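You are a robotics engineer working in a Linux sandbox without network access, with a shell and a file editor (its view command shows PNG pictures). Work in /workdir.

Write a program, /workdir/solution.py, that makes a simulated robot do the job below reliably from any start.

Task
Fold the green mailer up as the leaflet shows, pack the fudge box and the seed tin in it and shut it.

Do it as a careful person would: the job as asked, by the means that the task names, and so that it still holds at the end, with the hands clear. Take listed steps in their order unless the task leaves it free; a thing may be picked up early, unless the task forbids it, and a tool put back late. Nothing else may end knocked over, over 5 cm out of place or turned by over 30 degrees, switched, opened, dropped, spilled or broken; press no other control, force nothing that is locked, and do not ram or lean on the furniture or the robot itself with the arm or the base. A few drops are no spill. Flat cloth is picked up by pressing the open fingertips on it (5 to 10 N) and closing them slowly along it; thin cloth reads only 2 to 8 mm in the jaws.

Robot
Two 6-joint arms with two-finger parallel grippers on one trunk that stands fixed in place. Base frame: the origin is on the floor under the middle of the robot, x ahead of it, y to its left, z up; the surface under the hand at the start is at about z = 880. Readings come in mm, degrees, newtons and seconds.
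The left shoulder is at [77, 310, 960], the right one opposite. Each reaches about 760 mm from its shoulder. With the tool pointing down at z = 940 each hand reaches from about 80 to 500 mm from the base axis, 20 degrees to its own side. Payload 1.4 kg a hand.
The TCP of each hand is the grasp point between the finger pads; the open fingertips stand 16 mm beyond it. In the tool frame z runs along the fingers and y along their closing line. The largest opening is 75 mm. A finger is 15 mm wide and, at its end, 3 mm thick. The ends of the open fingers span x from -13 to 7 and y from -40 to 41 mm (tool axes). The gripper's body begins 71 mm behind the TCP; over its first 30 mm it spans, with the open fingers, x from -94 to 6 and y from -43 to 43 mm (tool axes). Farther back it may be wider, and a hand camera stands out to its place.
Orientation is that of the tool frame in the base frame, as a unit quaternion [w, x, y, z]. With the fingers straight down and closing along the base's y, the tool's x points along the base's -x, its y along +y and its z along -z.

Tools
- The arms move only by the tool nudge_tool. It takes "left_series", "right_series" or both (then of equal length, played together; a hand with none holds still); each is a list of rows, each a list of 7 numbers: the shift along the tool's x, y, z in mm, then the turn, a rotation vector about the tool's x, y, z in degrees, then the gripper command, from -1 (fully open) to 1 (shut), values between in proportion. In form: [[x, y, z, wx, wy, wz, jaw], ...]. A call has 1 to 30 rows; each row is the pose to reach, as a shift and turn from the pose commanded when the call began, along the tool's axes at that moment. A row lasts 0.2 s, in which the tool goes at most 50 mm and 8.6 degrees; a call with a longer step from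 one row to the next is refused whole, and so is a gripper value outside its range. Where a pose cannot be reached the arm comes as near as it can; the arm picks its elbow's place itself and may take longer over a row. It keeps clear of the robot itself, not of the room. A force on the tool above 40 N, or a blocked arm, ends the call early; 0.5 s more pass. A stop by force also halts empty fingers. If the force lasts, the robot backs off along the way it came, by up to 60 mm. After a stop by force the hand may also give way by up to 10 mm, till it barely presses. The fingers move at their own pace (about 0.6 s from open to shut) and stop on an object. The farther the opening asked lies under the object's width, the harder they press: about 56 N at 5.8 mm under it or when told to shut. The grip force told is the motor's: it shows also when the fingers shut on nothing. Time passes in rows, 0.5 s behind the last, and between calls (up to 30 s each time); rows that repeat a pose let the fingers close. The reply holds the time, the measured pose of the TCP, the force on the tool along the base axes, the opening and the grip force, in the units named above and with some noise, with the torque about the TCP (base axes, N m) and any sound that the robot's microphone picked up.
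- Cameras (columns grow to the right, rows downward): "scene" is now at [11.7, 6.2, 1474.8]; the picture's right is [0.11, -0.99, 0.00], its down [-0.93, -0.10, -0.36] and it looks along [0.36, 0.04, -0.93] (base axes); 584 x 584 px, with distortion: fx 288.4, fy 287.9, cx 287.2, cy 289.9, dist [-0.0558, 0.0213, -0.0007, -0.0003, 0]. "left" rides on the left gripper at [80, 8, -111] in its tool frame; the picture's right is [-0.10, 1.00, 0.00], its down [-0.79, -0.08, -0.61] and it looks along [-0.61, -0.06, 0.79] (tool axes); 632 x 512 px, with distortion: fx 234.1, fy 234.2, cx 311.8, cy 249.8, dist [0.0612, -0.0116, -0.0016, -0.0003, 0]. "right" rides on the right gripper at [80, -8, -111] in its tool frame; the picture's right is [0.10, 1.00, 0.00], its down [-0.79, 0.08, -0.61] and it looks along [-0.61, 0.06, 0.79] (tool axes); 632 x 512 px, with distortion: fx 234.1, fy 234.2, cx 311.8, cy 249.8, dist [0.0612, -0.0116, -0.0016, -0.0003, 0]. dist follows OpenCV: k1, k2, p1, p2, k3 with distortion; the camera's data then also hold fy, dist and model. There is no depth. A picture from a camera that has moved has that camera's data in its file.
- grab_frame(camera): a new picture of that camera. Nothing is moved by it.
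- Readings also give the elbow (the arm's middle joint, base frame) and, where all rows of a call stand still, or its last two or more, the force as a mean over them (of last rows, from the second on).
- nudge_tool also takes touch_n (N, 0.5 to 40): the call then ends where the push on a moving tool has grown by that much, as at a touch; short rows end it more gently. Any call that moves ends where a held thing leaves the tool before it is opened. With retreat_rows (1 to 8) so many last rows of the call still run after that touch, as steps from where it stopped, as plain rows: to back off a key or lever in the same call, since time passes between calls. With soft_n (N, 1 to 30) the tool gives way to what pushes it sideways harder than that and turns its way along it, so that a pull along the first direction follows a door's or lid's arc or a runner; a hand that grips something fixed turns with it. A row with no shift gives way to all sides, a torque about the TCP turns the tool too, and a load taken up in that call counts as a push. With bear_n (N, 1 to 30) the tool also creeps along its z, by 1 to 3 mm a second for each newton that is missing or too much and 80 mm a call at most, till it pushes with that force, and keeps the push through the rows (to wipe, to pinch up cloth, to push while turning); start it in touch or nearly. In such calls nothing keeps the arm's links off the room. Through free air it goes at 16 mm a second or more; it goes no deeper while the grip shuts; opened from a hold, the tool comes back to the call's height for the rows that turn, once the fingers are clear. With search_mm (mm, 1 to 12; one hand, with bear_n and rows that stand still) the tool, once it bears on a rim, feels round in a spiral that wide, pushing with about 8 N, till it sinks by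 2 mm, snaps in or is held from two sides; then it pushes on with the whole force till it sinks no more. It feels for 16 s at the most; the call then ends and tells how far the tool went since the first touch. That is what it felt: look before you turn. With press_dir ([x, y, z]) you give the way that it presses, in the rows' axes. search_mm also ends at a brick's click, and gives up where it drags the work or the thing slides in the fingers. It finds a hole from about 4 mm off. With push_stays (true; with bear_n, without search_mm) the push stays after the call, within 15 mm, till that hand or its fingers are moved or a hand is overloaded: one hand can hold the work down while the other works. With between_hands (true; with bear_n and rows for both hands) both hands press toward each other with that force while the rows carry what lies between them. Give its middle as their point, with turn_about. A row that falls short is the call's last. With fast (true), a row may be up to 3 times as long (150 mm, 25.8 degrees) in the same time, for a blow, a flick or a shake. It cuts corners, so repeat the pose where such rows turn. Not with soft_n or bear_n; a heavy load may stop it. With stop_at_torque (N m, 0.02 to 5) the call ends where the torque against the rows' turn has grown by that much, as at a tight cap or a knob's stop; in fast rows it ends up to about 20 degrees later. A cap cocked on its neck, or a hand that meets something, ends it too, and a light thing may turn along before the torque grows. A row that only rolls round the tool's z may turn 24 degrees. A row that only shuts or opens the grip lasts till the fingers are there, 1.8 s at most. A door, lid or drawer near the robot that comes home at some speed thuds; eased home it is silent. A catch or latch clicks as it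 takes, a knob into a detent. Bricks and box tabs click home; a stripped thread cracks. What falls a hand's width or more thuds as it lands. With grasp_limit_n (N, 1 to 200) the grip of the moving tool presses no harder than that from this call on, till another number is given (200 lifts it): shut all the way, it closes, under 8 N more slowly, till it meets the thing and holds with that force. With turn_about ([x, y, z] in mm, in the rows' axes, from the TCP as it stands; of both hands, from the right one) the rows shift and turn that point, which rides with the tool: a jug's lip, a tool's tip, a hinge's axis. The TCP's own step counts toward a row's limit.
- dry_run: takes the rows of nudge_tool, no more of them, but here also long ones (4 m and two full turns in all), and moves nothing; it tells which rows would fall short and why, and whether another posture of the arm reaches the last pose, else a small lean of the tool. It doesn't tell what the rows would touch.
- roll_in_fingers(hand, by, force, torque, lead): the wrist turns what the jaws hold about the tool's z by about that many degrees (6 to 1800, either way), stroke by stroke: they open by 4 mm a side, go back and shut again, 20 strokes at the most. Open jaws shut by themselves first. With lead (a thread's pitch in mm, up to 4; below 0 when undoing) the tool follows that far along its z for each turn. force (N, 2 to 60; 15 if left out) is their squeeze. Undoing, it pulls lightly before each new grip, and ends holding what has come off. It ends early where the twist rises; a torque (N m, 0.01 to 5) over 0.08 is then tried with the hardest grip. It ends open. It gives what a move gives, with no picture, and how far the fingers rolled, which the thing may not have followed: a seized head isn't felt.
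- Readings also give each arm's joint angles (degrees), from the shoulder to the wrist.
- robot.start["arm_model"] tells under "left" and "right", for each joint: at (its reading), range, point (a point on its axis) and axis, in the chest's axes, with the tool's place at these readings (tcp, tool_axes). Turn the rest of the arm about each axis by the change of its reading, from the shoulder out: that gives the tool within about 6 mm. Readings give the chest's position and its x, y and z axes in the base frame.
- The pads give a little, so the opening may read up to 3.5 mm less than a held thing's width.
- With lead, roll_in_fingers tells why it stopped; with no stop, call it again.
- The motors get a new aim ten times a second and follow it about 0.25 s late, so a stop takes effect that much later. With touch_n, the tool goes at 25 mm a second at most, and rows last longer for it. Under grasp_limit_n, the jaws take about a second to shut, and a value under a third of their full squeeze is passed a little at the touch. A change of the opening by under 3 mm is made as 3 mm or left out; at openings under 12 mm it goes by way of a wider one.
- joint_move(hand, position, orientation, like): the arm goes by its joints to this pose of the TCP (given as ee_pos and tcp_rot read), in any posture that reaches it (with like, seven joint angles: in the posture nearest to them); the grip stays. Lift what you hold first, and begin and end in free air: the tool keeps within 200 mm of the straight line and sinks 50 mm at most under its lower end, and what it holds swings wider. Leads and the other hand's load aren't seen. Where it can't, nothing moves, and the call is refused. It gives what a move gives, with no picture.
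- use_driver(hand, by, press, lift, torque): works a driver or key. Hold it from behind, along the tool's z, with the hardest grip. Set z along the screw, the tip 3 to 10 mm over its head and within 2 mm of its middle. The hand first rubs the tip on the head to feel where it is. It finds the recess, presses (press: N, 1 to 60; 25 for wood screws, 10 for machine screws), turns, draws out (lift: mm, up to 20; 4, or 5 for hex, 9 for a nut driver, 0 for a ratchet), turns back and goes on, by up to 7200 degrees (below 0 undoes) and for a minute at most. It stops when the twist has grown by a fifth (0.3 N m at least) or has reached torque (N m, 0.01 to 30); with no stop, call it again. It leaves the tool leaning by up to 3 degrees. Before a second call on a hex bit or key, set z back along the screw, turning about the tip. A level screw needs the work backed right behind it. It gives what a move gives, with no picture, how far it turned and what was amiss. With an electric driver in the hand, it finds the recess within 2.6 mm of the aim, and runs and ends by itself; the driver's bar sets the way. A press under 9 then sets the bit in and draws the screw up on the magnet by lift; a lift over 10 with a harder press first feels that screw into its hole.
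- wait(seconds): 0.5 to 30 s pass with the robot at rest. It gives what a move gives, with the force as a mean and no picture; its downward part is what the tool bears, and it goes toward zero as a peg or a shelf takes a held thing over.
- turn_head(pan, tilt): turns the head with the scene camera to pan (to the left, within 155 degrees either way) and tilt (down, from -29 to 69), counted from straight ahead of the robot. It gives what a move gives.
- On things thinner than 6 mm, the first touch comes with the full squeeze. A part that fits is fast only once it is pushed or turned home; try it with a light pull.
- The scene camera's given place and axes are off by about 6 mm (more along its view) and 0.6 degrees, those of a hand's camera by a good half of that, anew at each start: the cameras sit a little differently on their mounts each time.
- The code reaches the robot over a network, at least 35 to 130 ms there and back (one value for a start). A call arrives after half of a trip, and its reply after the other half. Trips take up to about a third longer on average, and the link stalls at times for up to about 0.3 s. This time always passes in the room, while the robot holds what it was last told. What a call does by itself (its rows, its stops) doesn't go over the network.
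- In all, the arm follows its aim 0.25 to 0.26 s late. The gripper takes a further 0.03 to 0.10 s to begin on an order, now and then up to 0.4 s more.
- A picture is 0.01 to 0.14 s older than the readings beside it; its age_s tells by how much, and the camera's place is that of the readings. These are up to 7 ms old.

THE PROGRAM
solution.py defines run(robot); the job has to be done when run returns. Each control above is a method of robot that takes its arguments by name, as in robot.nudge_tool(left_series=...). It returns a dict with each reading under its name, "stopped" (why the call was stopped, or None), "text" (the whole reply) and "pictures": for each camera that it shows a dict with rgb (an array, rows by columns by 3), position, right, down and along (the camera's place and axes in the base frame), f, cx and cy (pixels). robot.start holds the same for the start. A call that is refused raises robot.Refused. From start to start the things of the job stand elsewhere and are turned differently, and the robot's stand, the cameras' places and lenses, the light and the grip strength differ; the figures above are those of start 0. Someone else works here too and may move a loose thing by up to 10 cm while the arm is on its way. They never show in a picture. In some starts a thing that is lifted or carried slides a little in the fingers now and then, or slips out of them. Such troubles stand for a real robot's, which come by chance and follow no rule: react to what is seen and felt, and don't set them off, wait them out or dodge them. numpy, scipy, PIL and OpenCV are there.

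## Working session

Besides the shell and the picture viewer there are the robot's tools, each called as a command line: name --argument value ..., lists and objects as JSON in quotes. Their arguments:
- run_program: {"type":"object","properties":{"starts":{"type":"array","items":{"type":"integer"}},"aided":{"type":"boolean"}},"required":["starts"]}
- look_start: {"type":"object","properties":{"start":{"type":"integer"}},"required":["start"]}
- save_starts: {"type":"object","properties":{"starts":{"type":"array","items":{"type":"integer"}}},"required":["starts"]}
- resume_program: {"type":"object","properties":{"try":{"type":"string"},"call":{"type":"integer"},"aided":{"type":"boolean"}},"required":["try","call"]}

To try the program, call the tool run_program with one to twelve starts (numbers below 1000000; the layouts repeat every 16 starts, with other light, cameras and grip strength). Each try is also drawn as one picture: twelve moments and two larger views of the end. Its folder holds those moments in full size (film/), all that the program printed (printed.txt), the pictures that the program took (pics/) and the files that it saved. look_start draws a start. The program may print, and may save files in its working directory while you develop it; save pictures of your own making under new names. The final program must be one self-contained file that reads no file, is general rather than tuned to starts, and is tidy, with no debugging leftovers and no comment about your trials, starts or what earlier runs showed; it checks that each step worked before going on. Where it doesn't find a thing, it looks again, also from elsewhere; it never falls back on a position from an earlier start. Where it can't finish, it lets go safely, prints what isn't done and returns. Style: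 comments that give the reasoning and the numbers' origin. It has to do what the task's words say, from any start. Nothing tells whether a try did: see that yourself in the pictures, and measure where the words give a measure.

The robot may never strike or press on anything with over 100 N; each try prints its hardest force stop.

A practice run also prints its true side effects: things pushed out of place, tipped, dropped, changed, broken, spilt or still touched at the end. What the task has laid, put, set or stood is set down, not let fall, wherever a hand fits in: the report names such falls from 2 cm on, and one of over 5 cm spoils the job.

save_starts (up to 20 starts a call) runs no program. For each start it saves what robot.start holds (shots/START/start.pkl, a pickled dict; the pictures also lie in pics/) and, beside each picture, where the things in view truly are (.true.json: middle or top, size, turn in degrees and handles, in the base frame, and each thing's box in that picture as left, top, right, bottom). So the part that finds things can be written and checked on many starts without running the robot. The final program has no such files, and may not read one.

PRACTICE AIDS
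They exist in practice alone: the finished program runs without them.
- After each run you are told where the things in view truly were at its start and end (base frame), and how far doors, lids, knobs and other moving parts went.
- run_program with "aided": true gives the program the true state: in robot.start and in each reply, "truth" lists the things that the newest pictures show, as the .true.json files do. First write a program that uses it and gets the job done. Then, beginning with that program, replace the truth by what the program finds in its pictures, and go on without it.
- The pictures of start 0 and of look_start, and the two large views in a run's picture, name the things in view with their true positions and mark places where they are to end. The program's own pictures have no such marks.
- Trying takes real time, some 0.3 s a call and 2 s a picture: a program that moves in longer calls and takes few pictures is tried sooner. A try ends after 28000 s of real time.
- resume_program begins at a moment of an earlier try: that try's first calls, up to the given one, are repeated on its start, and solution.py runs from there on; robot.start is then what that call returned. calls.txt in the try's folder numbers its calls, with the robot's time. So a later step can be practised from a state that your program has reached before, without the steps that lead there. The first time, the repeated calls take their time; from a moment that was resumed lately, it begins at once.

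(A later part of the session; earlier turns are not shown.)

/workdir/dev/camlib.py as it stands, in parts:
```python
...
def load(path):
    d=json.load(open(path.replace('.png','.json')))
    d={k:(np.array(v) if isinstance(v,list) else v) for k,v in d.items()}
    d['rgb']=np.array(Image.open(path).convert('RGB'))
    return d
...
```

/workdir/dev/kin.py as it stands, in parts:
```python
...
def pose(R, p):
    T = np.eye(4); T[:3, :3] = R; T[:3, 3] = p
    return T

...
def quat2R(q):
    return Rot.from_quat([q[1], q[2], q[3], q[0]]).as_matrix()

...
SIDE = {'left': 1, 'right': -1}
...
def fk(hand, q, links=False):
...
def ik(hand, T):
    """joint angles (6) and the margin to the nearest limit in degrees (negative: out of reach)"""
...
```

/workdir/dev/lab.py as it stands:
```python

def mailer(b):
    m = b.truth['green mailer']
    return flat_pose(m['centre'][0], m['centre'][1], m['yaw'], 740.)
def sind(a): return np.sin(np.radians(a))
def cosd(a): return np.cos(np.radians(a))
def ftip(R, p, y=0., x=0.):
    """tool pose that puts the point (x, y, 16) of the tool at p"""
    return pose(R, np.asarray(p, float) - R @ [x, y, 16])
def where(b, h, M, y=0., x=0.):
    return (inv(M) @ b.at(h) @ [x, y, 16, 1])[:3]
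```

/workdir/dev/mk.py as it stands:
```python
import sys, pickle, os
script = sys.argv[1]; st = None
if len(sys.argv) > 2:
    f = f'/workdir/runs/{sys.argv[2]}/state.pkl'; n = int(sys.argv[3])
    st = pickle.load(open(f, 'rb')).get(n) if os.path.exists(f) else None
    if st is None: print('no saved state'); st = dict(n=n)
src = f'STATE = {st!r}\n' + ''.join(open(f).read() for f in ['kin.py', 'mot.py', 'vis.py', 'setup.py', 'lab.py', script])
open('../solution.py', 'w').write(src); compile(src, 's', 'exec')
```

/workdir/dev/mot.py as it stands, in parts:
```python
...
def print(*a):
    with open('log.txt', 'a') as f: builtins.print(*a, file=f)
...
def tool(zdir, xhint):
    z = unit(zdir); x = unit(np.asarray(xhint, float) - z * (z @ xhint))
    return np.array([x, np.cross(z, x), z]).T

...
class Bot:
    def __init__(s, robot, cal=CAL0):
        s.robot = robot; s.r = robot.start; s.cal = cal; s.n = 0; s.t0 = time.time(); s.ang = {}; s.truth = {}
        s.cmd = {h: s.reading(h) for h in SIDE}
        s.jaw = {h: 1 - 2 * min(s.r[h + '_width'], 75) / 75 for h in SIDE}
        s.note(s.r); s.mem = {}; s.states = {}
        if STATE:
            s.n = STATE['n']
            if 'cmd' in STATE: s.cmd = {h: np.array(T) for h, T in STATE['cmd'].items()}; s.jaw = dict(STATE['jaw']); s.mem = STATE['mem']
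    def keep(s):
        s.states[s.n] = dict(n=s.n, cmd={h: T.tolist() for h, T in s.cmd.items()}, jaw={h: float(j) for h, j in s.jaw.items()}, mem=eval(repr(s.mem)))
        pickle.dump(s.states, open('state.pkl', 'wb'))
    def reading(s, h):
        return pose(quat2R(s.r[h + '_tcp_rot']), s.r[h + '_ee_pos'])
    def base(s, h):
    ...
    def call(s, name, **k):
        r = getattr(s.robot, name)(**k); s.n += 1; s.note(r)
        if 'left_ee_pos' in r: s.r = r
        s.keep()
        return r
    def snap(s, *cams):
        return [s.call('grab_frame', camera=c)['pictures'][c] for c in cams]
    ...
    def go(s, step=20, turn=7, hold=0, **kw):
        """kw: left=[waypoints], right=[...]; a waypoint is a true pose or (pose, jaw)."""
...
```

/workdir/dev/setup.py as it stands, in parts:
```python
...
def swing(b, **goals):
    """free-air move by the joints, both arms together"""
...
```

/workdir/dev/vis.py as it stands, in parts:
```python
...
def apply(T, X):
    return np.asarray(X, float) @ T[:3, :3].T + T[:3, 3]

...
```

```bash
cd /workdir/dev; python3 - <<'E'
s=open('mot.py').read()
s=s.replace("mem=eval(repr(s.mem)))\n","mem=eval(repr(s.mem)))\n        s.recs[s.n] = {k: v for k, v in s.r.items() if k not in ('pictures', 'text', 'arm_model')}\n        pickle.dump(s.recs, open('recs.pkl', 'wb'))\n")
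s=s.replace("s.states = {}","s.states = {}; s.recs = {}")
open('mot.py','w').write(s)
E
cat > e6.py <<'E'

def run(robot):
    b = Bot(robot); M = mailer(b)
    def P(z, x, p, y=0): return M @ ftip(tool(z, x), p, y)
    for lean, pre in ((15, 25), (15, 40), (25, 40)):
        zr, xr = [0, sind(lean), -cosd(lean)], [1., 0, 0]
        Q = lambda v, z: P(zr, xr, [40, v, z], 37.5)
        say = lambda l: b.say(l, M, ['right'], 37.5)
        b.go(right=[Q(-135, 15), Q(-135, 0), Q(-135, -6)], step=15); say(f'down {lean}')
        z0 = where(b, 'right', M, 37.5)[2]
        b.go(right=[Q(-128, z0 - 1), Q(-128 + pre, z0 - 2)], step=6); say('edge')
        for dz in (5, 10, 16, 24):
            b.go(right=[Q(-128 + pre + dz * dz / 130, z0 + dz)], step=8); say('up')
            if b.ang.get('front wall', 0) < 2: break
        b.snap('right')
        if b.ang.get('front wall', 0) > 5: break
        b.go(right=[Q(-135, 20)])
E
python3 mk.py e6.py 009_start0 84
```

```text
(no output)
```

resume_program --try "009_start0" --call 84 --aided true

```text
start 0: the program ran to its end; ended at 106 s after 15 calls; force stops 0; side effects: gift box is still touched; picture: runs/010_start0/film.png
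truly, at the start (base frame, mm): green mailer middle [352.0, 92.0, 741.0], turned -76.0 degrees; fudge box middle [465.0, -228.0, 759.0], turned 94.0 degrees; green mailer inside top [356.0, 93.0, 743.0], turned -76.0 degrees; seed tin middle [565.0, -226.0, 758.0], turned 87.0 degrees; coffee bean beaker middle [390.0, -600.0, 920.0], turned 90.0 degrees; sponge middle [535.0, -505.0, 896.0]; green mailer left inner wall middle [299.0, 298.0, 741.0], turned to 0.0 degrees (shut 90.0, open 0.0); green mailer left wall top middle [308.0, 263.0, 741.0], turned to 0.0 degrees (shut 90.0, open 0.0); green mailer left outer wall middle [317.0, 229.0, 741.0], turned to 0.0 degrees (shut 90.0, open 0.0); green mailer left back ear middle [413.0, 247.0, 741.0], turned to 0.0 degrees (shut 90.0, open 0.0); green mailer left front ear middle [224.0, 198.0, 741.0], turned to -0.0 degrees (shut 90.0, open 0.0); green mailer left lid wing middle [513.0, 259.0, 741.0], turned to 0.0 degrees (shut 90.0, open 0.0); gift board middle [515.0, -227.0, 744.0], turned 91.0 degrees
truly, at the end (base frame, mm): green mailer middle [419.0, 101.0, 741.0], turned -78.0 degrees; green mailer inside top [423.0, 102.0, 743.0], turned -78.0 degrees; seed tin middle [565.0, -226.0, 758.0], turned 87.0 degrees; green mailer front wall middle [322.0, 82.0, 742.0], turned to 1.2 degrees (shut 90.0, open 0.0); green mailer back wall middle [516.0, 121.0, 742.0], turned to 0.0 degrees (shut 90.0, open 0.0); green mailer right front ear middle [350.0, -50.0, 742.0], turned to 0.0 degrees (shut 90.0, open 0.0); green mailer right outer wall middle [447.0, -37.0, 742.0], turned to 0.0 degrees (shut 90.0, open 0.0); green mailer right back ear middle [542.0, -11.0, 742.0], turned to 0.0 degrees (shut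 90.0, open 0.0); green mailer right wall top middle [454.0, -72.0, 742.0], turned to -0.0 degrees (shut 90.0, open 0.0); green mailer left outer wall middle [391.0, 240.0, 742.0], turned to 0.0 degrees (shut 90.0, open 0.0); green mailer left back ear middle [488.0, 253.0, 742.0], turned to 0.0 degrees (shut 90.0, open 0.0); green mailer lid middle [611.0, 141.0, 742.0], turned to 0.0 degrees (shut 90.0, open 0.0); green mailer left front ear middle [296.0, 214.0, 742.0], turned to 0.0 degrees (shut 90.0, open 0.0); green mailer right inner wall middle [461.0, -106.0, 742.0], turned to -0.0 degrees (shut 90.0, open 0.0); green mailer left wall top middle [383.0, 275.0, 742.0], turned to -0.0 degrees (shut 90.0, open 0.0); green mailer right lid wing middle [637.0, 22.0, 742.0], turned to 0.0 degrees (shut 90.0, open 0.0)
truly, parts that move: green mailer left inner wall turns from 90 (shut) to 0 (open) degrees: 0 at the start, 0 to 0 on the way, 0 at the end; green mailer left wall top turns from 90 (shut) to 0 (open) degrees: 0 at the start, 0 to 0 on the way, -0 at the end; green mailer left outer wall turns from 90 (shut) to 0 (open) degrees: 0 at the start, 0 to 0 on the way, 0 at the end; green mailer left back ear turns from 90 (shut) to 0 (open) degrees: 0 at the start, 0 to 0 on the way, 0 at the end; green mailer left front ear turns from 90 (shut) to 0 (open) degrees: -0 at the start, -0 to -0 on the way, 0 at the end; green mailer left lid wing turns from 90 (shut) to 0 (open) degrees: 0 at the start, 0 to 0 on the way, 0 at the end; green mailer front wall turns from 90 (shut) to 0 (open) degrees: 0 at the start, 0 to 2.9 on the way, 1.2 at the end; green mailer back wall turns from 90 (shut) to 0 (open) degrees: 0 at the start, 0 to 0 on the way, 0 at the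 end
```

```bash
cd /workdir/runs/010_start0; cat log.txt; cd /workdir/dev; cat > stiff.py <<'E'
import pickle, sys
exec(open('kin.py').read())
np.set_printoptions(precision=2, suppress=True, linewidth=200)
D=[];Tq=[]
for run in sys.argv[1:]:
    st=pickle.load(open(f'../runs/{run}/state.pkl','rb')); rc=pickle.load(open(f'../runs/{run}/recs.pkl','rb'))
    for n in st:
        r=rc[n]
        for h in SIDE:
            T=pose(quat2R(r[h+'_tcp_rot']),r[h+'_ee_pos']); q=ik(h,T)[0]; qc=ik(h,np.array(st[n]['cmd'][h]))[0]
            _,P,A=fk(h,q,True)
            tau=(np.cross(A,(T[:3,3]-P)/1000)@r[h+'_force'])+A@r[h+'_ft_torque']
            D.append(np.radians(q-qc));Tq.append(tau)
            if h=='right': print(n,q-qc,tau)
D=np.array(D);Tq=np.array(Tq)
for j in range(6):
    k=D[:,j]@Tq[:,j]/(D[:,j]@D[:,j]); print(j,k,np.std(Tq[:,j]-k*D[:,j]),np.std(Tq[:,j]))
E
python3 stiff.py 010_start0
```

```text
[85 90.4] down 15 r:[  40.3 -134.7   -2.2] d[-0.3 -0.3 -3.8] F[0 0 1] w74.5 M[414, 105, 741] -79.0 0 FW=1.0
[86 92.3] edge r:[  40.5 -126.    -2.8] d[-0.5 23.  -1.3] F[ 1 -9  3] w75.0 M[414, 105, 741] -79.0 0 
[87 93.2] up r:[  41.3 -124.7    0.6] d[-1.3 21.9  2.2] F[-3 -3 -2] w75.0 M[415, 104, 741] -79.0 0 FW=1.9
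[90 95.5] down 15 r:[  39.6 -134.9   -2.6] d[ 0.4 -0.1 -3.4] F[0 0 2] w74.5 M[415, 104, 741] -79.0 0 FW=0.9
[91 97.9] edge r:[  41.3 -122.8   -3.4] d[-1.3 34.8 -1.3] F[  3 -13   4] w75.0 M[417, 103, 741] -79.0 0 
[92 98.7] up r:[  42.  -121.6   -1.1] d[-2.  33.8  3.5] F[-2 -8 -3] w75.0 M[418, 102, 741] -79.0 0 FW=0.6
[95 101.4] down 25 r:[  40.5 -135.    -2.2] d[-0.5  0.  -3.8] F[ 1 -1  4] w74.5 M[418, 102, 741] -79.0 0 FW=0.6
[96 103.8] edge r:[  41.8 -121.6   -3.6] d[-1.8 33.6 -0.6] F[  0 -16  14] w75.0 M[418, 102, 741] -79.0 0 
[97 104.6] up r:[  42.4 -120.4   -1.9] d[-2.4 32.6  4.7] F[  2 -13   3] w75.0 M[419, 102, 741] -78.0 0 
85 [-0.14 -0.79  0.43  0.01 -0.18  0.02] [-0.16 -0.49 -0.23  0.04  0.11 -0.03]
86 [ 0.41 -1.03  1.27  2.65 -3.61  2.06] [ 2.11  0.23  2.03  1.74 -0.84  0.45]
87 [ 0.23 -0.37  0.94  2.51 -3.67  1.9 ] [ 1.9   0.95  0.46  0.01 -0.93  0.19]
88 [ 0.23 -0.37  0.94  2.51 -3.67  1.9 ] [ 1.9   0.95  0.46  0.01 -0.93  0.19]
89 [-0.19 -0.16  0.34 -0.12 -0.41 -0.2 ] [ 0.37 -0.04 -1.44 -1.21 -0.22 -0.2 ]
90 [-0.1  -0.69  0.36 -0.04 -0.3  -0.09] [-0.19 -0.62 -0.26  0.11  0.06 -0.07]
91 [ 0.58 -0.91  1.13  4.81 -5.41  2.63] [ 2.51  0.44  3.13  2.83 -1.1   0.52]
92 [ 0.45 -0.36  1.27  4.09 -5.42  2.35] [ 3.01  1.98  2.11  1.01 -1.47  0.41]
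93 [ 0.45 -0.36  1.27  4.09 -5.42  2.35] [ 3.01  1.98  2.11  1.01 -1.47  0.41]
94 [-0.01 -0.34  0.63 -0.29 -0.25 -0.05] [ 0.04 -0.52 -1.32 -0.87  0.01 -0.2 ]
95 [-0.01 -0.69  0.26  0.27  0.1   0.07] [-0.13 -1.24 -0.16  0.41  0.24 -0.07]
96 [ 0.76 -1.37  0.85  5.54 -5.04  2.95] [ 4.42 -3.42  1.04  2.52 -1.34  0.63]
97 [ 0.58 -0.7   1.    4.67 -5.19  2.78] [ 3.06  0.89  3.35  2.55 -1.26  0.53]
98 [ 0.58 -0.7   1.    4.67 -5.19  2.78] [ 3.06  0.89  3.35  2.55 -1.26  0.53]
99 [-0.07 -0.26  0.18  0.22 -0.09  0.09] [ 0.31  0.22 -1.04 -0.88 -0.31 -0.12]
0 374.4166944278867 0.6056327270332419 2.794120050884814
1 329.72762675471074 3.023448102733702 4.8205365589513365
2 190.66450172006694 0.698424854072509 2.8498806290047742
3 21.337011837033394 0.5427746187568839 0.9598556522069439
4 14.206885632017947 0.13570547820788303 0.44322583871655336
5 10.54929282431462 0.07229229020497638 0.20661944460241555
```

```bash
cd /workdir/dev; cat > e7.py <<'E'

def run(robot):
    b = Bot(robot); M = mailer(b)
    def P(z, x, p, y=0): return M @ ftip(tool(z, x), p, y)
    for lean, pre, step in ((20, 22, 6), (20, 35, 6), (35, 30, 6), (8, 30, 6)):
        zr, xr = [0, sind(lean), -cosd(lean)], [1., 0, 0]
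        Q = lambda v, z: P(zr, xr, [34, v, z], 37.5)
        say = lambda l: b.say(l, M, ['right'], 37.5)
        b.go(right=[Q(-135, 15), Q(-135, 0), Q(-135, -6)], step=15); say(f'down {lean}')
        z0 = where(b, 'right', M, 37.5)[2]
        b.go(right=[Q(-128, z0 - 1), Q(-128 + pre, z0 - 1), Q(-128 + pre, z0 + 12)], step=step); say('up')
        if b.ang.get('front wall', 0) > 3:
            b.snap('right'); b.go(right=[Q(-125 + pre, z0 + 22)], step=step); say('up')
        if b.ang.get('front wall', 0) > 5: break
        b.go(right=[Q(-135, 20)]); M = mailer(b)
    b.snap('right')
E
python3 mk.py e7.py 009_start0 84
```

```text
(no output)
```

resume_program --try "009_start0" --call 84 --aided true

```text
start 0: the program ran to its end; ended at 112 s after 17 calls; force stops 0; side effects: gift box is still touched; picture: runs/011_start0/film.png
truly, at the start (base frame, mm): green mailer middle [352.0, 92.0, 741.0], turned -76.0 degrees; fudge box middle [465.0, -228.0, 759.0], turned 94.0 degrees; green mailer inside top [356.0, 93.0, 743.0], turned -76.0 degrees; seed tin middle [565.0, -226.0, 758.0], turned 87.0 degrees; coffee bean beaker middle [390.0, -600.0, 920.0], turned 90.0 degrees; sponge middle [535.0, -505.0, 896.0]; green mailer left inner wall middle [299.0, 298.0, 741.0], turned to 0.0 degrees (shut 90.0, open 0.0); green mailer left wall top middle [308.0, 263.0, 741.0], turned to 0.0 degrees (shut 90.0, open 0.0); green mailer left outer wall middle [317.0, 229.0, 741.0], turned to 0.0 degrees (shut 90.0, open 0.0); green mailer left back ear middle [413.0, 247.0, 741.0], turned to 0.0 degrees (shut 90.0, open 0.0); green mailer left front ear middle [224.0, 198.0, 741.0], turned to -0.0 degrees (shut 90.0, open 0.0);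 green mailer left lid wing middle [513.0, 259.0, 741.0], turned to 0.0 degrees (shut 90.0, open 0.0); gift board middle [515.0, -227.0, 744.0], turned 91.0 degrees
truly, at the end (base frame, mm): green mailer middle [427.0, 100.0, 741.0], turned -78.0 degrees; fudge box middle [465.0, -228.0, 759.0], turned 94.0 degrees; green mailer inside top [431.0, 100.0, 743.0], turned -78.0 degrees; seed tin middle [565.0, -226.0, 758.0], turned 87.0 degrees; green mailer front wall middle [330.0, 79.0, 742.0], turned to 0.7 degrees (shut 90.0, open 0.0); green mailer back wall middle [524.0, 120.0, 741.0], turned to 0.0 degrees (shut 90.0, open 0.0); green mailer right front ear middle [359.0, -52.0, 742.0], turned to 0.0 degrees (shut 90.0, open 0.0); green mailer right outer wall middle [456.0, -38.0, 742.0], turned to 0.0 degrees (shut 90.0, open 0.0); green mailer right back ear middle [550.0, -12.0, 742.0], turned to 0.0 degrees (shut 90.0, open 0.0); green mailer right wall top middle [463.0, -73.0, 742.0], turned to 0.0 degrees (shut 90.0, open 0.0); green mailer left outer wall middle [398.0, 238.0, 742.0], turned to 0.0 degrees (shut 90.0, open 0.0); green mailer left front ear middle [304.0, 212.0, 742.0], turned to 0.0 degrees (shut 90.0, open 0.0); green mailer left back ear middle [495.0, 252.0, 742.0], turned to 0.0 degrees (shut 90.0, open 0.0); green mailer lid middle [619.0, 140.0, 742.0], turned to 0.0 degrees (shut 90.0, open 0.0); green mailer right inner wall middle [470.0, -108.0, 742.0], turned to -0.0 degrees (shut 90.0, open 0.0); green mailer left wall top middle [391.0, 273.0, 742.0], turned to -0.0 degrees (shut 90.0, open 0.0)
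truly, parts that move: green mailer left inner wall turns from 90 (shut) to 0 (open) degrees: 0 at the start, 0 to 0 on the way, 0 at the end; green mailer left wall top turns from 90 (shut) to 0 (open) degrees: 0 at the start, 0 to 0 on the way, -0 at the end; green mailer left outer wall turns from 90 (shut) to 0 (open) degrees: 0 at the start, 0 to 0.1 on the way, 0 at the end; green mailer left back ear turns from 90 (shut) to 0 (open) degrees: 0 at the start, 0 to 0 on the way, 0 at the end; green mailer left front ear turns from 90 (shut) to 0 (open) degrees: -0 at the start, -0 to -0 on the way, 0 at the end; green mailer left lid wing turns from 90 (shut) to 0 (open) degrees: 0 at the start, 0 to 0 on the way, 0 at the end; green mailer front wall turns from 90 (shut) to 0 (open) degrees: 1 at the start, 0 to 5.1 on the way, 0.7 at the end; green mailer back wall turns from 90 (shut) to 0 (open) degrees: 0 at the start, 0 to 0 on the way, 0 at the end
```

```bash
cd /workdir/runs/011_start0; cat log.txt
```

```text
[85 90.6] down 20 r:[  34.4 -134.3   -2.5] d[-0.4 -0.7 -3.5] F[ 3 -2  3] w74.5 M[414, 105, 741] -79.0 0 FW=1.0
[86 93.0] up r:[  34.8 -124.8    4.5] d[-0.8 18.8  5. ] F[-6 -2 -4] w75.0 M[415, 104, 741] -79.0 0 FW=5.1
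[88 94.0] up r:[  35.6 -107.4   17.9] d[-1.6  4.4  1.7] F[ 0  0 -2] w74.5 M[415, 104, 741] -79.0 0 
[90 96.2] down 20 r:[  34.1 -135.5   -2.6] d[-0.1  0.5 -3.4] F[ 3 -2  4] w74.5 M[415, 104, 741] -79.0 0 
[91 99.0] up r:[  36.9 -122.8    2.3] d[-2.9 29.8  7.1] F[-1 -7 -3] w75.0 M[417, 102, 741] -79.0 0 FW=3.1
[93 100.1] up r:[  37.3 -101.2   16.4] d[-3.3 11.2  3. ] F[-1  1 -2] w74.5 M[418, 102, 741] -79.0 0 
[95 102.9] down 35 r:[  35.6 -133.9   -2. ] d[-1.6 -1.1 -4. ] F[-1 -3  8] w74.5 M[418, 102, 741] -79.0 0 
[96 105.5] up r:[  40.9 -117.3    1.1] d[-6.9 19.3  8.9] F[ 0 -6 -3] w75.0 M[427, 100, 741] -78.0 0 FW=0.3
[98 108.3] down 8 r:[  34.7 -134.1   -3. ] d[-0.7 -0.9 -3. ] F[ 1 -1  1] w74.5 M[427, 100, 741] -78.0 0 
   >> ['right hand out of reach, approached as far as the arm can: row 11 (row 11: the arm would meet the other arm; short by 7.0 mm and 0.0 degrees)']
[99 111.1] up r:[  35.3 -126.     1.7] d[0. 0. 0.] F[-2 -7 -1] w75.0 M[427, 100, 741] -78.0 0 FW=2.8
```

```bash
cd /workdir/dev; cat >> lab.py <<'E'
KQ = np.array([330, 330, 190, 20, 13, 10.])
def loaded(h, T, F, p):
    """the pose to command so that the hand, at T, pushes with F (N) at the point p"""
    q = ik(h, T)[0]; _, P, A = fk(h, q, True)
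    return fk(h, q + np.degrees(np.cross(A, (p - P) / 1000) @ F / KQ))
E
cat > e8.py <<'E'

def run(robot):
    b = Bot(robot); M = mailer(b)
    def P(z, x, p, y=0): return M @ ftip(tool(z, x), p, y)
    for lean, pre, step in ((20, 6, 12), (10, 6, 12), (20, 9, 20), (30, 7, 12)):
        zr, xr = [0, sind(lean), -cosd(lean)], [1., 0, 0]
        def Q(v, z, F=(0, 0, 0)): return loaded('right', P(zr, xr, [34, v, z], 37.5), M[:3, :3] @ F, apply(M, [34, v, z]))
        say = lambda l: b.say(l, M, ['right'], 37.5)
        b.go(right=[Q(-133, 15), Q(-133, 0), Q(-133, -6)], step=15); say(f'down {lean}')
        z0 = where(b, 'right', M, 37.5)[2]
        arc = [Q(-128 + 64 * (1 - cosd(a)), z0 + 64 * sind(a), [0, pre * cosd(a), -pre * sind(a) + 2]) for a in (10, 20, 30)]
        b.go(right=[Q(-128, z0, [0, 0, -2]), Q(-128, z0, [0, pre, -2]), Q(-128, z0, [0, pre, -2])], step=6); say('edge')
        b.go(right=arc, step=step); say('up')
        if b.ang.get('front wall', 0) > 8: break
        b.go(right=[Q(-133, 30)]); M = mailer(b)
    b.snap('right')
E
python3 mk.py e8.py 009_start0 84
```

```text
(no output)
```

resume_program --try "009_start0" --call 84 --aided true

```text
start 0: the program ran to its end; ended at 112 s after 17 calls; force stops 0; side effects: gift box is still touched; picture: runs/012_start0/film.png
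truly, at the start (base frame, mm): green mailer middle [352.0, 92.0, 741.0], turned -76.0 degrees; fudge box middle [465.0, -228.0, 759.0], turned 94.0 degrees; green mailer inside top [356.0, 93.0, 743.0], turned -76.0 degrees; seed tin middle [565.0, -226.0, 758.0], turned 87.0 degrees; coffee bean beaker middle [390.0, -600.0, 920.0], turned 90.0 degrees; sponge middle [535.0, -505.0, 896.0]; green mailer left inner wall middle [299.0, 298.0, 741.0], turned to 0.0 degrees (shut 90.0, open 0.0); green mailer left wall top middle [308.0, 263.0, 741.0], turned to 0.0 degrees (shut 90.0, open 0.0); green mailer left outer wall middle [317.0, 229.0, 741.0], turned to 0.0 degrees (shut 90.0, open 0.0); green mailer left back ear middle [413.0, 247.0, 741.0], turned to 0.0 degrees (shut 90.0, open 0.0); green mailer left front ear middle [224.0, 198.0, 741.0], turned to -0.0 degrees (shut 90.0, open 0.0); green mailer left lid wing middle [513.0, 259.0, 741.0], turned to 0.0 degrees (shut 90.0, open 0.0); gift board middle [515.0, -227.0, 744.0], turned 91.0 degrees
truly, at the end (base frame, mm): green mailer middle [414.0, 104.0, 741.0], turned -79.0 degrees; green mailer inside top [418.0, 105.0, 743.0], turned -79.0 degrees; seed tin middle [565.0, -226.0, 758.0], turned 87.0 degrees; green mailer front wall middle [317.0, 85.0, 741.0], turned to 0.0 degrees (shut 90.0, open 0.0); green mailer back wall middle [512.0, 123.0, 741.0], turned to 0.0 degrees (shut 90.0, open 0.0); green mailer right front ear middle [344.0, -47.0, 742.0], turned to 0.0 degrees (shut 90.0, open 0.0); green mailer right outer wall middle [441.0, -34.0, 741.0], turned to 0.0 degrees (shut 90.0, open 0.0); green mailer right back ear middle [536.0, -10.0, 742.0], turned to 0.0 degrees (shut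 90.0, open 0.0); green mailer right wall top middle [448.0, -69.0, 742.0], turned to 0.0 degrees (shut 90.0, open 0.0); green mailer left outer wall middle [388.0, 243.0, 741.0], turned to 0.0 degrees (shut 90.0, open 0.0); green mailer left back ear middle [485.0, 255.0, 742.0], turned to 0.0 degrees (shut 90.0, open 0.0); green mailer lid middle [607.0, 141.0, 741.0], turned to -0.0 degrees (shut 90.0, open 0.0); green mailer left front ear middle [293.0, 218.0, 742.0], turned to 0.0 degrees (shut 90.0, open 0.0); green mailer right inner wall middle [454.0, -104.0, 742.0], turned to -0.0 degrees (shut 90.0, open 0.0); green mailer left wall top middle [381.0, 278.0, 742.0], turned to -0.0 degrees (shut 90.0, open 0.0); green mailer right lid wing middle [631.0, 23.0, 742.0], turned to 0.0 degrees (shut 90.0, open 0.0)
truly, parts that move: green mailer left inner wall turns from 90 (shut) to 0 (open) degrees: 0 at the start, 0 to 0 on the way, 0 at the end; green mailer left wall top turns from 90 (shut) to 0 (open) degrees: 0 at the start, 0 to 0 on the way, -0 at the end; green mailer left outer wall turns from 90 (shut) to 0 (open) degrees: 0 at the start, 0 to 0 on the way, 0 at the end; green mailer left back ear turns from 90 (shut) to 0 (open) degrees: 0 at the start, 0 to 0 on the way, 0 at the end; green mailer left front ear turns from 90 (shut) to 0 (open) degrees: -0 at the start, -0 to -0 on the way, 0 at the end; green mailer left lid wing turns from 90 (shut) to 0 (open) degrees: 0 at the start, 0 to 0 on the way, 0 at the end; green mailer front wall turns from 90 (shut) to 0 (open) degrees: 1 at the start, 0 to 2.2 on the way, 0 at the end; green mailer back wall turns from 90 (shut) to 0 (open) degrees: 0 at the start, 0 to 0 on the way, 0 at the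 end
```

```bash
cd /workdir/runs/012_start0; cat log.txt
```

```text
[85 90.6] down 20 r:[  34.4 -132.4   -2.2] d[-0.4 -0.6 -3.8] F[1 0 1] w74.5 M[414, 105, 741] -79.0 0 FW=1.0
[86 92.4] edge r:[  33.6 -126.7   -0.3] d[-2.2 17.   2.8] F[ 1 -5  0] w75.0 M[414, 105, 741] -79.0 0 FW=1.0
[87 93.8] up r:[  32.3 -103.6   33.8] d[-0.3  0.7  0.6] F[ 0  0 -2] w74.5 M[414, 105, 741] -79.0 0 FW=0.7
[89 96.1] down 10 r:[  34.1 -132.    -3. ] d[-0.1 -1.  -3. ] F[2 0 1] w74.5 M[414, 104, 741] -79.0 0 FW=0.7
[90 97.9] edge r:[  34.6 -126.2   -0.2] d[-3.3 19.4 -0.5] F[ 3 -8  0] w75.0 M[414, 104, 741] -79.0 0 FW=2.2
[91 99.3] up r:[  31.7 -103.2   30.5] d[0.4 2.3 0.8] F[ 2 -2 -1] w74.5 M[414, 104, 741] -79.0 0 
[93 101.9] down 20 r:[  34.2 -133.5   -2.6] d[-0.2  0.5 -3.4] F[ 2 -1  5] w74.5 M[414, 104, 741] -79.0 0 
[94 104.1] edge r:[  31.  -101.6    6.5] d[-0.8  1.9 -0.7] F[ 1  0 -2] w74.5 M[414, 104, 741] -79.0 0 
[95 105.3] up r:[ 32.1 -95.6  35.3] d[-0.9 -0.2  0.3] F[-2  0 -2] w74.5 M[414, 104, 741] -79.0 0 
[97 107.9] down 30 r:[  33.7 -132.6   -1.9] d[ 0.3 -0.4 -4.1] F[ 3 -1  3] w74.5 M[414, 104, 741] -79.0 0 
[98 109.7] edge r:[  34.9 -126.4    0. ] d[-3.3 16.   5.5] F[ 2 -7  0] w75.0 M[414, 104, 741] -79.0 0 
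[99 111.1] up r:[  32.5 -103.2   37.2] d[-0.4 -0.8 -0.5] F[-2  1 -2] w74.5 M[414, 104, 741] -79.0 0 
```

```bash
cd /workdir/dev; cat > e9.py <<'E'

def run(robot):
    b = Bot(robot); M = mailer(b)
    def P(z, x, p, y=0): return M @ ftip(tool(z, x), p, y)
    zl = [0.7, -0.3, -1]
    b.go(left=[P(zl, [-1., 0, 0], [30, 20, 30])], right=[P([0, 0, -1], [1., 0, 0], [100, -120, 40])], step=30)
    zr, xr = [-0.6, 0, -1], [0, -1., 0]
    swing(b, left=(P([0.3, 0, -1], [0, -1., 0], [-252, 0, 30], -37.5), -1), right=(P(zr, xr, [-30, 0, 40]), 1))
    b.go(right=[P(zr, xr, [-30, 0, 5]), P(zr, xr, [-30, 0, -12])]); b.say('hold', M); b.snap('left')
    y = 37.5
    for lean, pre, step in ((15, 4, 8), (15, 6, 8), (25, 6, 8)):
        zl, xl = [sind(lean), 0, -cosd(lean)], [0, -1., 0]
        def Q(u, z, F=(0, 0, 0)): return loaded('left', P(zl, xl, [u, 0, z], y), M[:3, :3] @ F, apply(M, [u, 0, z]))
        say = lambda l: b.say(l, M, ['left'], y)
        b.go(left=[Q(-252, 15), Q(-252, 0), Q(-252, -6)], step=15); say(f'down {lean}')
        z0 = where(b, 'left', M, y)[2]
        b.go(left=[Q(-243, z0 - 3, [0, 0, 0]), Q(-243, z0 - 1, [pre, 0, -2])], step=6); say('edge')
        u0 = where(b, 'left', M, y)[0]
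        for a in (3, 8, 15, 25):
            b.go(left=[Q(u0 + 135 * (1 - cosd(a)), z0 + 135 * sind(a), [pre * cosd(a), 0, -pre * sind(a)])], step=step); say('up')
            if b.ang.get('left outer wall', 0) < a / 3: break
        else: break
        b.go(left=[Q(-252, 40)]); M = mailer(b)
    b.snap('left')
    b.go(left=[Q(-252, 60)]); say('released')
E
python3 mk.py e9.py 009_start0 84
```

```text
(no output)
```

resume_program --try "009_start0" --call 84 --aided true

```text
start 0: the program ran to its end; ended at 107 s after 16 calls; force stops 0; side effects: gift box is still touched; picture: runs/013_start0/film.png
truly, at the start (base frame, mm): green mailer middle [352.0, 92.0, 741.0], turned -76.0 degrees; fudge box middle [465.0, -228.0, 759.0], turned 94.0 degrees; green mailer inside top [356.0, 93.0, 743.0], turned -76.0 degrees; seed tin middle [565.0, -226.0, 758.0], turned 87.0 degrees; coffee bean beaker middle [390.0, -600.0, 920.0], turned 90.0 degrees; sponge middle [535.0, -505.0, 896.0]; green mailer left inner wall middle [299.0, 298.0, 741.0], turned to 0.0 degrees (shut 90.0, open 0.0); green mailer left wall top middle [308.0, 263.0, 741.0], turned to 0.0 degrees (shut 90.0, open 0.0); green mailer left outer wall middle [317.0, 229.0, 741.0], turned to 0.0 degrees (shut 90.0, open 0.0); green mailer left back ear middle [413.0, 247.0, 741.0], turned to 0.0 degrees (shut 90.0, open 0.0); green mailer left front ear middle [224.0, 198.0, 741.0], turned to -0.0 degrees (shut 90.0, open 0.0); green mailer left lid wing middle [513.0, 259.0, 741.0], turned to 0.0 degrees (shut 90.0, open 0.0); gift board middle [515.0, -227.0, 744.0], turned 91.0 degrees
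truly, at the end (base frame, mm): green mailer middle [414.0, 106.0, 741.0], turned -79.0 degrees; green mailer inside top [417.0, 107.0, 743.0], turned -79.0 degrees; seed tin middle [565.0, -226.0, 758.0], turned 87.0 degrees; green mailer left inner wall middle [373.0, 315.0, 742.0], turned to -0.6 degrees (shut 90.0, open 0.0); green mailer left wall top middle [379.0, 280.0, 742.0], turned to -0.9 degrees (shut 90.0, open 0.0); green mailer front wall middle [317.0, 87.0, 742.0], turned to 1.0 degrees (shut 90.0, open 0.0); green mailer back wall middle [511.0, 125.0, 742.0], turned to 0.0 degrees (shut 90.0, open 0.0); green mailer left outer wall middle [386.0, 245.0, 742.0], turned to 0.8 degrees (shut 90.0, open 0.0); green mailer left front ear middle [292.0, 220.0, 742.0], turned to 0.0 degrees (shut 90.0, open 0.0); green mailer left back ear middle [483.0, 258.0, 742.0], turned to 0.0 degrees (shut 90.0, open 0.0); green mailer right outer wall middle [441.0, -32.0, 742.0], turned to 0.0 degrees (shut 90.0, open 0.0); green mailer right back ear middle [535.0, -7.0, 742.0], turned to 0.0 degrees (shut 90.0, open 0.0); green mailer right front ear middle [344.0, -45.0, 742.0], turned to 0.0 degrees (shut 90.0, open 0.0); green mailer right wall top middle [448.0, -67.0, 742.0], turned to -0.0 degrees (shut 90.0, open 0.0); green mailer lid middle [606.0, 144.0, 742.0], turned to -0.0 degrees (shut 90.0, open 0.0); green mailer left lid wing middle [584.0, 264.0, 742.0], turned to 0.0 degrees (shut 90.0, open 0.0)
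truly, parts that move: green mailer left inner wall turns from 90 (shut) to 0 (open) degrees: 0 at the start, -0.6 to 10.8 on the way, -0.6 at the end; green mailer left wall top turns from 90 (shut) to 0 (open) degrees: 0 at the start, -0.9 to 11.6 on the way, -0.9 at the end; green mailer left outer wall turns from 90 (shut) to 0 (open) degrees: 0 at the start, 0 to 12.9 on the way, 0.8 at the end; green mailer left back ear turns from 90 (shut) to 0 (open) degrees: 0 at the start, 0 to 0 on the way, 0 at the end; green mailer left front ear turns from 90 (shut) to 0 (open) degrees: -0 at the start, -0 to -0 on the way, 0 at the end; green mailer left lid wing turns from 90 (shut) to 0 (open) degrees: 0 at the start, 0 to 0 on the way, 0 at the end; green mailer front wall turns from 90 (shut) to 0 (open) degrees: 1 at the start, 1 to 1 on the way, 1 at the end; green mailer back wall turns from 90 (shut) to 0 (open) degrees: 0 at the start, 0 to 0 on the way, 0 at the end
```

```bash
cd /workdir/runs/013_start0; cat log.txt
```

```text
[87 93.5] hold l:[-286.1   -0.8   15.9] d[-1.8  0.8  3.3] F[-1  1 -1] w75.0 r:[-29.4  -0.2   0. ] d[ -0.6   0.2 -12. ] F[2 2 7] w0.0 M[414, 106, 741] -79.0 0 FW=1.0
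[89 95.6] down 15 l:[-250.5   -0.9   -1.9] d[-1.5  0.9 -4.1] F[ 0  0 15] w74.6 M[414, 106, 741] -79.0 0 FW=1.0
[90 97.0] edge l:[-247.2   -0.9   -1.4] d[16.2  0.5 -1.2] F[-6  3 13] w75.0 M[414, 106, 741] -79.0 0 FW=1.0
[91 98.0] up l:[-243.9   -1.2    2.4] d[9.2 0.5 3.9] F[-2  2 -2] w75.0 M[414, 106, 741] -79.0 0 FW=1.0 LOW=0.9
[93 100.4] down 15 l:[-250.8   -0.5   -1.9] d[-1.2  0.5 -4.1] F[ 1 -2 15] w74.6 M[414, 106, 741] -79.0 0 FW=1.0 LIW=0.3 LOW=0.5 LWT=0.5
[94 102.0] edge l:[-247.    -0.4   -1.3] d[22.3 -0.4 -0.6] F[-8  3 11] w75.0 M[413, 106, 741] -79.0 0 FW=1.0 LIW=0.3 LOW=0.5 LWT=0.5
[95 103.0] up l:[-242.    -0.8    2.8] d[13.8 -0.3  4.2] F[-4  0 -3] w75.0 M[414, 106, 741] -79.0 0 FW=1.0 LIW=0.3 LOW=1.6 LWT=0.5
[96 104.0] up l:[-241.    -0.6   14.2] d[13.6 -0.4  4.2] F[-4  1 -2] w75.0 M[414, 106, 741] -79.0 0 FW=1.0 LIW=2.5 LOW=4.2 LWT=2.9
[97 105.0] up l:[-237.9   -0.4   29. ] d[13.2 -0.4  5.2] F[-5  1 -2] w75.0 M[414, 106, 741] -79.0 0 FW=1.0 LIW=5.9 LOW=7.3 LWT=6.4
[98 106.2] up l:[-228.7   -0.4   51.8] d[10.6 -0.1  3.9] F[-4  0 -2] w75.0 M[414, 106, 741] -79.0 0 FW=1.0 LIW=10.8 LOW=12.9 LWT=11.6
[100 107.3] released l:[-250.5   -0.5   58.1] d[-1.5  0.5  1.9] F[ 0 -2  0] w75.0 M[414, 106, 741] -79.0 0 FW=1.0 LIW=-0.6 LOW=0.8 LWT=-0.9
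```

```bash
cd /workdir/dev; cat > e10.py <<'E'

def run(robot):
    b = Bot(robot); M = mailer(b)
    def P(z, x, p, y=0): return M @ ftip(tool(z, x), p, y)
    zl = [0.7, -0.3, -1]
    def H(F): return loaded('left', P(zl, [-1., 0, 0], [20, 45, 1]), M[:3, :3] @ F, apply(M, [20, 45, 1]))
    b.go(left=[P(zl, [-1., 0, 0], [30, 20, 12]), P(zl, [-1., 0, 0], [20, 45, 12]), H([0, 0, -5]), H([0, 0, -25])]); b.say('hold', M)
    for lean, pre in ((6, 7), (6, 10), (6, 13)):
        zr, xr = [0, sind(lean), -cosd(lean)], [1., 0, 0]
        def Q(v, z, F=(0, 0, 0)): return loaded('right', P(zr, xr, [24, v, z], 37.5), M[:3, :3] @ F, apply(M, [24, v, z]))
        say = lambda l: b.say(l, M, ['right'], 37.5)
        b.go(right=[Q(-133, 15), Q(-133, 0), Q(-133, -6)], step=15); say(f'down {lean}')
        z0 = where(b, 'right', M, 37.5)[2]
        b.go(right=[Q(-128, z0, [0, 2, -4]), Q(-128, z0, [0, pre, -6])], left=[H([0, -pre / 3, -25])], step=6); say('edge'); b.say('', M, ['left'])
        for a in (1, 3, 5, 7, 10, 13, 17, 22, 28):
            b.go(right=[Q(-128 + 64 * (1 - cosd(a)), z0 + 64 * sind(a), [0, pre, 0])], step=6); say('up')
            if where(b, 'right', M, 37.5)[1] > -120 + 64 * (1 - cosd(a)): break
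        if b.ang.get('front wall', 0) > 8: break
        b.go(right=[Q(-133, 30)], left=[H([0, 0, -25])]); M = mailer(b)
    b.snap('right')
E
python3 mk.py e10.py 009_start0 84
```

```text
(no output)
```

resume_program --try "009_start0" --call 84 --aided true

```text
start 0: the program ran to its end; ended at 102 s after 13 calls; force stops 0; side effects: gift box is still touched; gift box front is still touched; picture: runs/014_start0/film.png
truly, at the start (base frame, mm): green mailer middle [352.0, 92.0, 741.0], turned -76.0 degrees; fudge box middle [465.0, -228.0, 759.0], turned 94.0 degrees; green mailer inside top [356.0, 93.0, 743.0], turned -76.0 degrees; seed tin middle [565.0, -226.0, 758.0], turned 87.0 degrees; coffee bean beaker middle [390.0, -600.0, 920.0], turned 90.0 degrees; sponge middle [535.0, -505.0, 896.0]; green mailer left inner wall middle [299.0, 298.0, 741.0], turned to 0.0 degrees (shut 90.0, open 0.0); green mailer left wall top middle [308.0, 263.0, 741.0], turned to 0.0 degrees (shut 90.0, open 0.0); green mailer left outer wall middle [317.0, 229.0, 741.0], turned to 0.0 degrees (shut 90.0, open 0.0); green mailer left back ear middle [413.0, 247.0, 741.0], turned to 0.0 degrees (shut 90.0, open 0.0); green mailer left front ear middle [224.0, 198.0, 741.0], turned to -0.0 degrees (shut 90.0, open 0.0); green mailer left lid wing middle [513.0, 259.0, 741.0], turned to 0.0 degrees (shut 90.0, open 0.0); gift board middle [515.0, -227.0, 744.0], turned 91.0 degrees
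truly, at the end (base frame, mm): green mailer middle [414.0, 105.0, 742.0], turned -79.0 degrees; green mailer inside top [418.0, 105.0, 743.0], turned -79.0 degrees; seed tin middle [565.0, -226.0, 758.0], turned 87.0 degrees; green mailer front wall middle [321.0, 86.0, 756.0], turned to 26.6 degrees (shut 90.0, open 0.0); green mailer back wall middle [512.0, 123.0, 741.0], turned to 0.0 degrees (shut 90.0, open 0.0); green mailer right front ear middle [347.0, -46.0, 756.0], turned to 0.0 degrees (shut 90.0, open 0.0); green mailer right back ear middle [536.0, -9.0, 742.0], turned to 0.0 degrees (shut 90.0, open 0.0); green mailer right outer wall middle [441.0, -34.0, 742.0], turned to 0.0 degrees (shut 90.0, open 0.0); green mailer lid middle [607.0, 142.0, 742.0], turned to -0.0 degrees (shut 90.0, open 0.0); green mailer left back ear middle [485.0, 256.0, 742.0], turned to 0.0 degrees (shut 90.0, open 0.0); green mailer left outer wall middle [388.0, 243.0, 742.0], turned to 0.0 degrees (shut 90.0, open 0.0); green mailer left front ear middle [296.0, 219.0, 756.0], turned to 0.0 degrees (shut 90.0, open 0.0); green mailer right wall top middle [448.0, -69.0, 742.0], turned to -0.0 degrees (shut 90.0, open 0.0); green mailer right lid wing middle [632.0, 23.0, 742.0], turned to 0.0 degrees (shut 90.0, open 0.0); green mailer left wall top middle [381.0, 278.0, 742.0], turned to -0.0 degrees (shut 90.0, open 0.0); green mailer left lid wing middle [586.0, 261.0, 742.0], turned to 0.0 degrees (shut 90.0, open 0.0)
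truly, parts that move: green mailer left inner wall turns from 90 (shut) to 0 (open) degrees: 0 at the start, 0 to 0 on the way, 0 at the end; green mailer left wall top turns from 90 (shut) to 0 (open) degrees: 0 at the start, 0 to 0 on the way, -0 at the end; green mailer left outer wall turns from 90 (shut) to 0 (open) degrees: 0 at the start, 0 to 0 on the way, 0 at the end; green mailer left back ear turns from 90 (shut) to 0 (open) degrees: 0 at the start, 0 to 0 on the way, 0 at the end; green mailer left front ear turns from 90 (shut) to 0 (open) degrees: -0 at the start, -0 to -0 on the way, 0 at the end; green mailer left lid wing turns from 90 (shut) to 0 (open) degrees: 0 at the start, 0 to 0 on the way, 0 at the end; green mailer front wall turns from 90 (shut) to 0 (open) degrees: 1 at the start, 0.9 to 26.6 on the way, 26.6 at the end; green mailer back wall turns from 90 (shut) to 0 (open) degrees: 0 at the start, 0 to 0.1 on the way, 0 at the end
```

```bash
cd /workdir/runs/014_start0; cat log.txt
```

```text
[85 91.1] hold l:[15.8 39.4 -3.5] d[-26.4   6.6 -25.4] F[-1  1 29] w0.0 r:[ 39.9 -98.2  21.6] d[0.1 0.6 0.3] F[-3  3 -1] w74.5 M[414, 105, 741] -79.0 0 FW=1.0
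[86 92.7] down 6 r:[  23.4 -132.3   -2.6] d[ 0.6 -0.7 -3.4] F[0 0 1] w74.5 M[414, 105, 741] -79.0 0 FW=1.0
[87 94.3] edge r:[  24.4 -125.8   -2.9] d[-3.4 22.4 -1.4] F[  4 -10   0] w75.0 M[414, 105, 741] -79.0 0 FW=0.9
[87 94.3]  l:[16.2 38.1 -4.2] d[-27.6  -1.4 -24.4] F[ 0  3 29] w0.0 M[414, 105, 741] -79.0 0 FW=0.9
[88 95.3] up r:[  24.4 -125.4   -0.2] d[-2.9 23.6  1.9] F[-4 -3 -2] w75.0 M[414, 105, 741] -79.0 0 FW=2.4
[89 96.1] up r:[  24.3 -125.1    1.3] d[-2.8 23.4  2.6] F[-2 -5 -4] w75.0 M[414, 105, 741] -79.0 0 FW=3.7
[90 96.9] up r:[  24.5 -125.4    3.1] d[-3.  23.8  3. ] F[ 0 -9 -4] w75.0 M[414, 105, 741] -79.0 0 FW=5.5
[91 97.7] up r:[  24.1 -125.2    5. ] d[-2.7 23.7  3.3] F[-1 -6 -4] w75.0 M[414, 105, 741] -79.0 0 FW=7.0
[92 98.5] up r:[  24.2 -124.6    8. ] d[-2.7 23.6  3.6] F[ 0 -7 -4] w75.0 M[414, 105, 742] -79.0 0 FW=9.5
[93 99.3] up r:[  24.2 -124.    11.6] d[-2.6 23.7  3.2] F[-5 -1 -6] w75.0 M[414, 105, 742] -79.0 0 FW=12.5
[94 100.1] up r:[  24.1 -123.1   14.7] d[-2.4 23.9  4.4] F[-2 -6 -4] w75.0 M[414, 105, 742] -79.0 0 FW=15.4
[95 100.9] up r:[  24.2 -121.3   20.6] d[-2.5 24.   3.8] F[ 2 -8 -4] w75.0 M[414, 105, 742] -79.0 0 FW=21.0
[96 101.9] up r:[  24.3 -118.9   26.5] d[-2.4 24.3  4. ] F[-1 -5 -4] w75.0 M[414, 105, 742] -79.0 0 FW=26.6
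```

```bash
cd /workdir/dev; cat > e11.py <<'E'

def run(robot):
    b = Bot(robot); M = mailer(b)
    def P(z, x, p, y=0): return M @ ftip(tool(z, x), p, y)
    zr, xr = [0, sind(6), -cosd(6)], [1., 0, 0]
    def Q(v, z, F=(0, 0, 0)): return loaded('right', P(zr, xr, [24, v, z], 37.5), M[:3, :3] @ F, apply(M, [24, v, z]))
    say = lambda l: b.say(l, M, ['right'], 37.5)
    for a, f in ((35, 5), (45, 3)):
        b.go(right=[Q(-128 + 64 * (1 - cosd(a)), -3 + 64 * sind(a), [0, f, 0])], step=6); say('up')
    b.go(right=[Q(-120, 30), Q(-140, 15)], step=8); say('released')
    b.call('wait', seconds=2); say('waited')
    def arc(a, r=54): return [34, -64 - r * cosd(a) - 4 * sind(a), r * sind(a) - 4 * cosd(a)]
    def Z(a): l = max(25 - max(a - 60, 0) * 0.3, 0); return [-0.3, sind(l), -cosd(l)]
    b.go(right=[(P(Z(0), xr, [34, -142, 2]), 1)], hold=2)
    b.go(right=[P(Z(0), xr, [34, -124, 2])]); b.say('under', M, ['right'])
    for a in (70, 95, 120, 145, 170):
        way = [P(Z(c), xr, arc(c)) for c in range(max(20, a - 75), a + 1, 5)]
        b.go(right=way, step=25); b.say(f'fold {a}', M, ['right'])
        b.go(right=way[::-2], step=25); b.say('back', M, ['right'])
    b.call('wait', seconds=3); b.say('waited', M, ['right'])
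    b.snap('right')
E
python3 mk.py e11.py 014_start0 97
```

```text
(no output)
```

resume_program --try "014_start0" --call 97 --aided true

```text
start 0: the program ran to its end; ended at 140 s after 18 calls; force stops 0; side effects: gift box is still touched; gift box front is still touched; picture: runs/015_start0/film.png
truly, at the start (base frame, mm): green mailer middle [352.0, 92.0, 741.0], turned -76.0 degrees; fudge box middle [465.0, -228.0, 759.0], turned 94.0 degrees; green mailer inside top [356.0, 93.0, 743.0], turned -76.0 degrees; seed tin middle [565.0, -226.0, 758.0], turned 87.0 degrees; coffee bean beaker middle [390.0, -600.0, 920.0], turned 90.0 degrees; sponge middle [535.0, -505.0, 896.0]; green mailer left inner wall middle [299.0, 298.0, 741.0], turned to 0.0 degrees (shut 90.0, open 0.0); green mailer left wall top middle [308.0, 263.0, 741.0], turned to 0.0 degrees (shut 90.0, open 0.0); green mailer left outer wall middle [317.0, 229.0, 741.0], turned to 0.0 degrees (shut 90.0, open 0.0); green mailer left back ear middle [413.0, 247.0, 741.0], turned to 0.0 degrees (shut 90.0, open 0.0); green mailer left front ear middle [224.0, 198.0, 741.0], turned to -0.0 degrees (shut 90.0, open 0.0); green mailer left lid wing middle [513.0, 259.0, 741.0], turned to 0.0 degrees (shut 90.0, open 0.0); gift board middle [515.0, -227.0, 744.0], turned 91.0 degrees
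truly, at the end (base frame, mm): green mailer middle [414.0, 104.0, 741.0], turned -79.0 degrees; green mailer inside top [418.0, 105.0, 743.0], turned -79.0 degrees; seed tin middle [565.0, -226.0, 758.0], turned 87.0 degrees; green mailer front wall middle [369.0, 96.0, 766.0], turned to 129.8 degrees (shut 90.0, open 0.0); green mailer back wall middle [512.0, 123.0, 741.0], turned to 0.0 degrees (shut 90.0, open 0.0); green mailer right front ear middle [394.0, -37.0, 765.0], turned to 0.0 degrees (shut 90.0, open 0.0); green mailer right outer wall middle [441.0, -34.0, 742.0], turned to 0.0 degrees (shut 90.0, open 0.0); green mailer right back ear middle [536.0, -9.0, 742.0], turned to 0.0 degrees (shut 90.0, open 0.0); green mailer lid middle [607.0, 142.0, 741.0], turned to -0.0 degrees (shut 90.0, open 0.0); green mailer right wall top middle [448.0, -69.0, 742.0], turned to -0.0 degrees (shut 90.0, open 0.0); green mailer left back ear middle [485.0, 256.0, 742.0], turned to 0.0 degrees (shut 90.0, open 0.0); green mailer left outer wall middle [388.0, 243.0, 742.0], turned to 0.0 degrees (shut 90.0, open 0.0); green mailer left front ear middle [343.0, 228.0, 765.0], turned to 0.0 degrees (shut 90.0, open 0.0); green mailer right inner wall middle [455.0, -104.0, 742.0], turned to -0.0 degrees (shut 90.0, open 0.0); green mailer right lid wing middle [632.0, 23.0, 742.0], turned to 0.0 degrees (shut 90.0, open 0.0); green mailer left wall top middle [381.0, 278.0, 742.0], turned to -0.0 degrees (shut 90.0, open 0.0)
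truly, parts that move: green mailer left inner wall turns from 90 (shut) to 0 (open) degrees: 0 at the start, 0 to 0 on the way, 0 at the end; green mailer left wall top turns from 90 (shut) to 0 (open) degrees: 0 at the start, 0 to 0 on the way, -0 at the end; green mailer left outer wall turns from 90 (shut) to 0 (open) degrees: 0 at the start, 0 to 0 on the way, 0 at the end; green mailer left back ear turns from 90 (shut) to 0 (open) degrees: 0 at the start, 0 to 0 on the way, 0 at the end; green mailer left front ear turns from 90 (shut) to 0 (open) degrees: -0 at the start, -0 to -0 on the way, 0 at the end; green mailer left lid wing turns from 90 (shut) to 0 (open) degrees: 0 at the start, 0 to 0 on the way, 0 at the end; green mailer front wall turns from 90 (shut) to 0 (open) degrees: 1 at the start, 0.9 to 129.8 on the way, 129.8 at the end; green mailer back wall turns from 90 (shut) to 0 (open) degrees: 0 at the start, 0 to 0.1 on the way, 0 at the end
```

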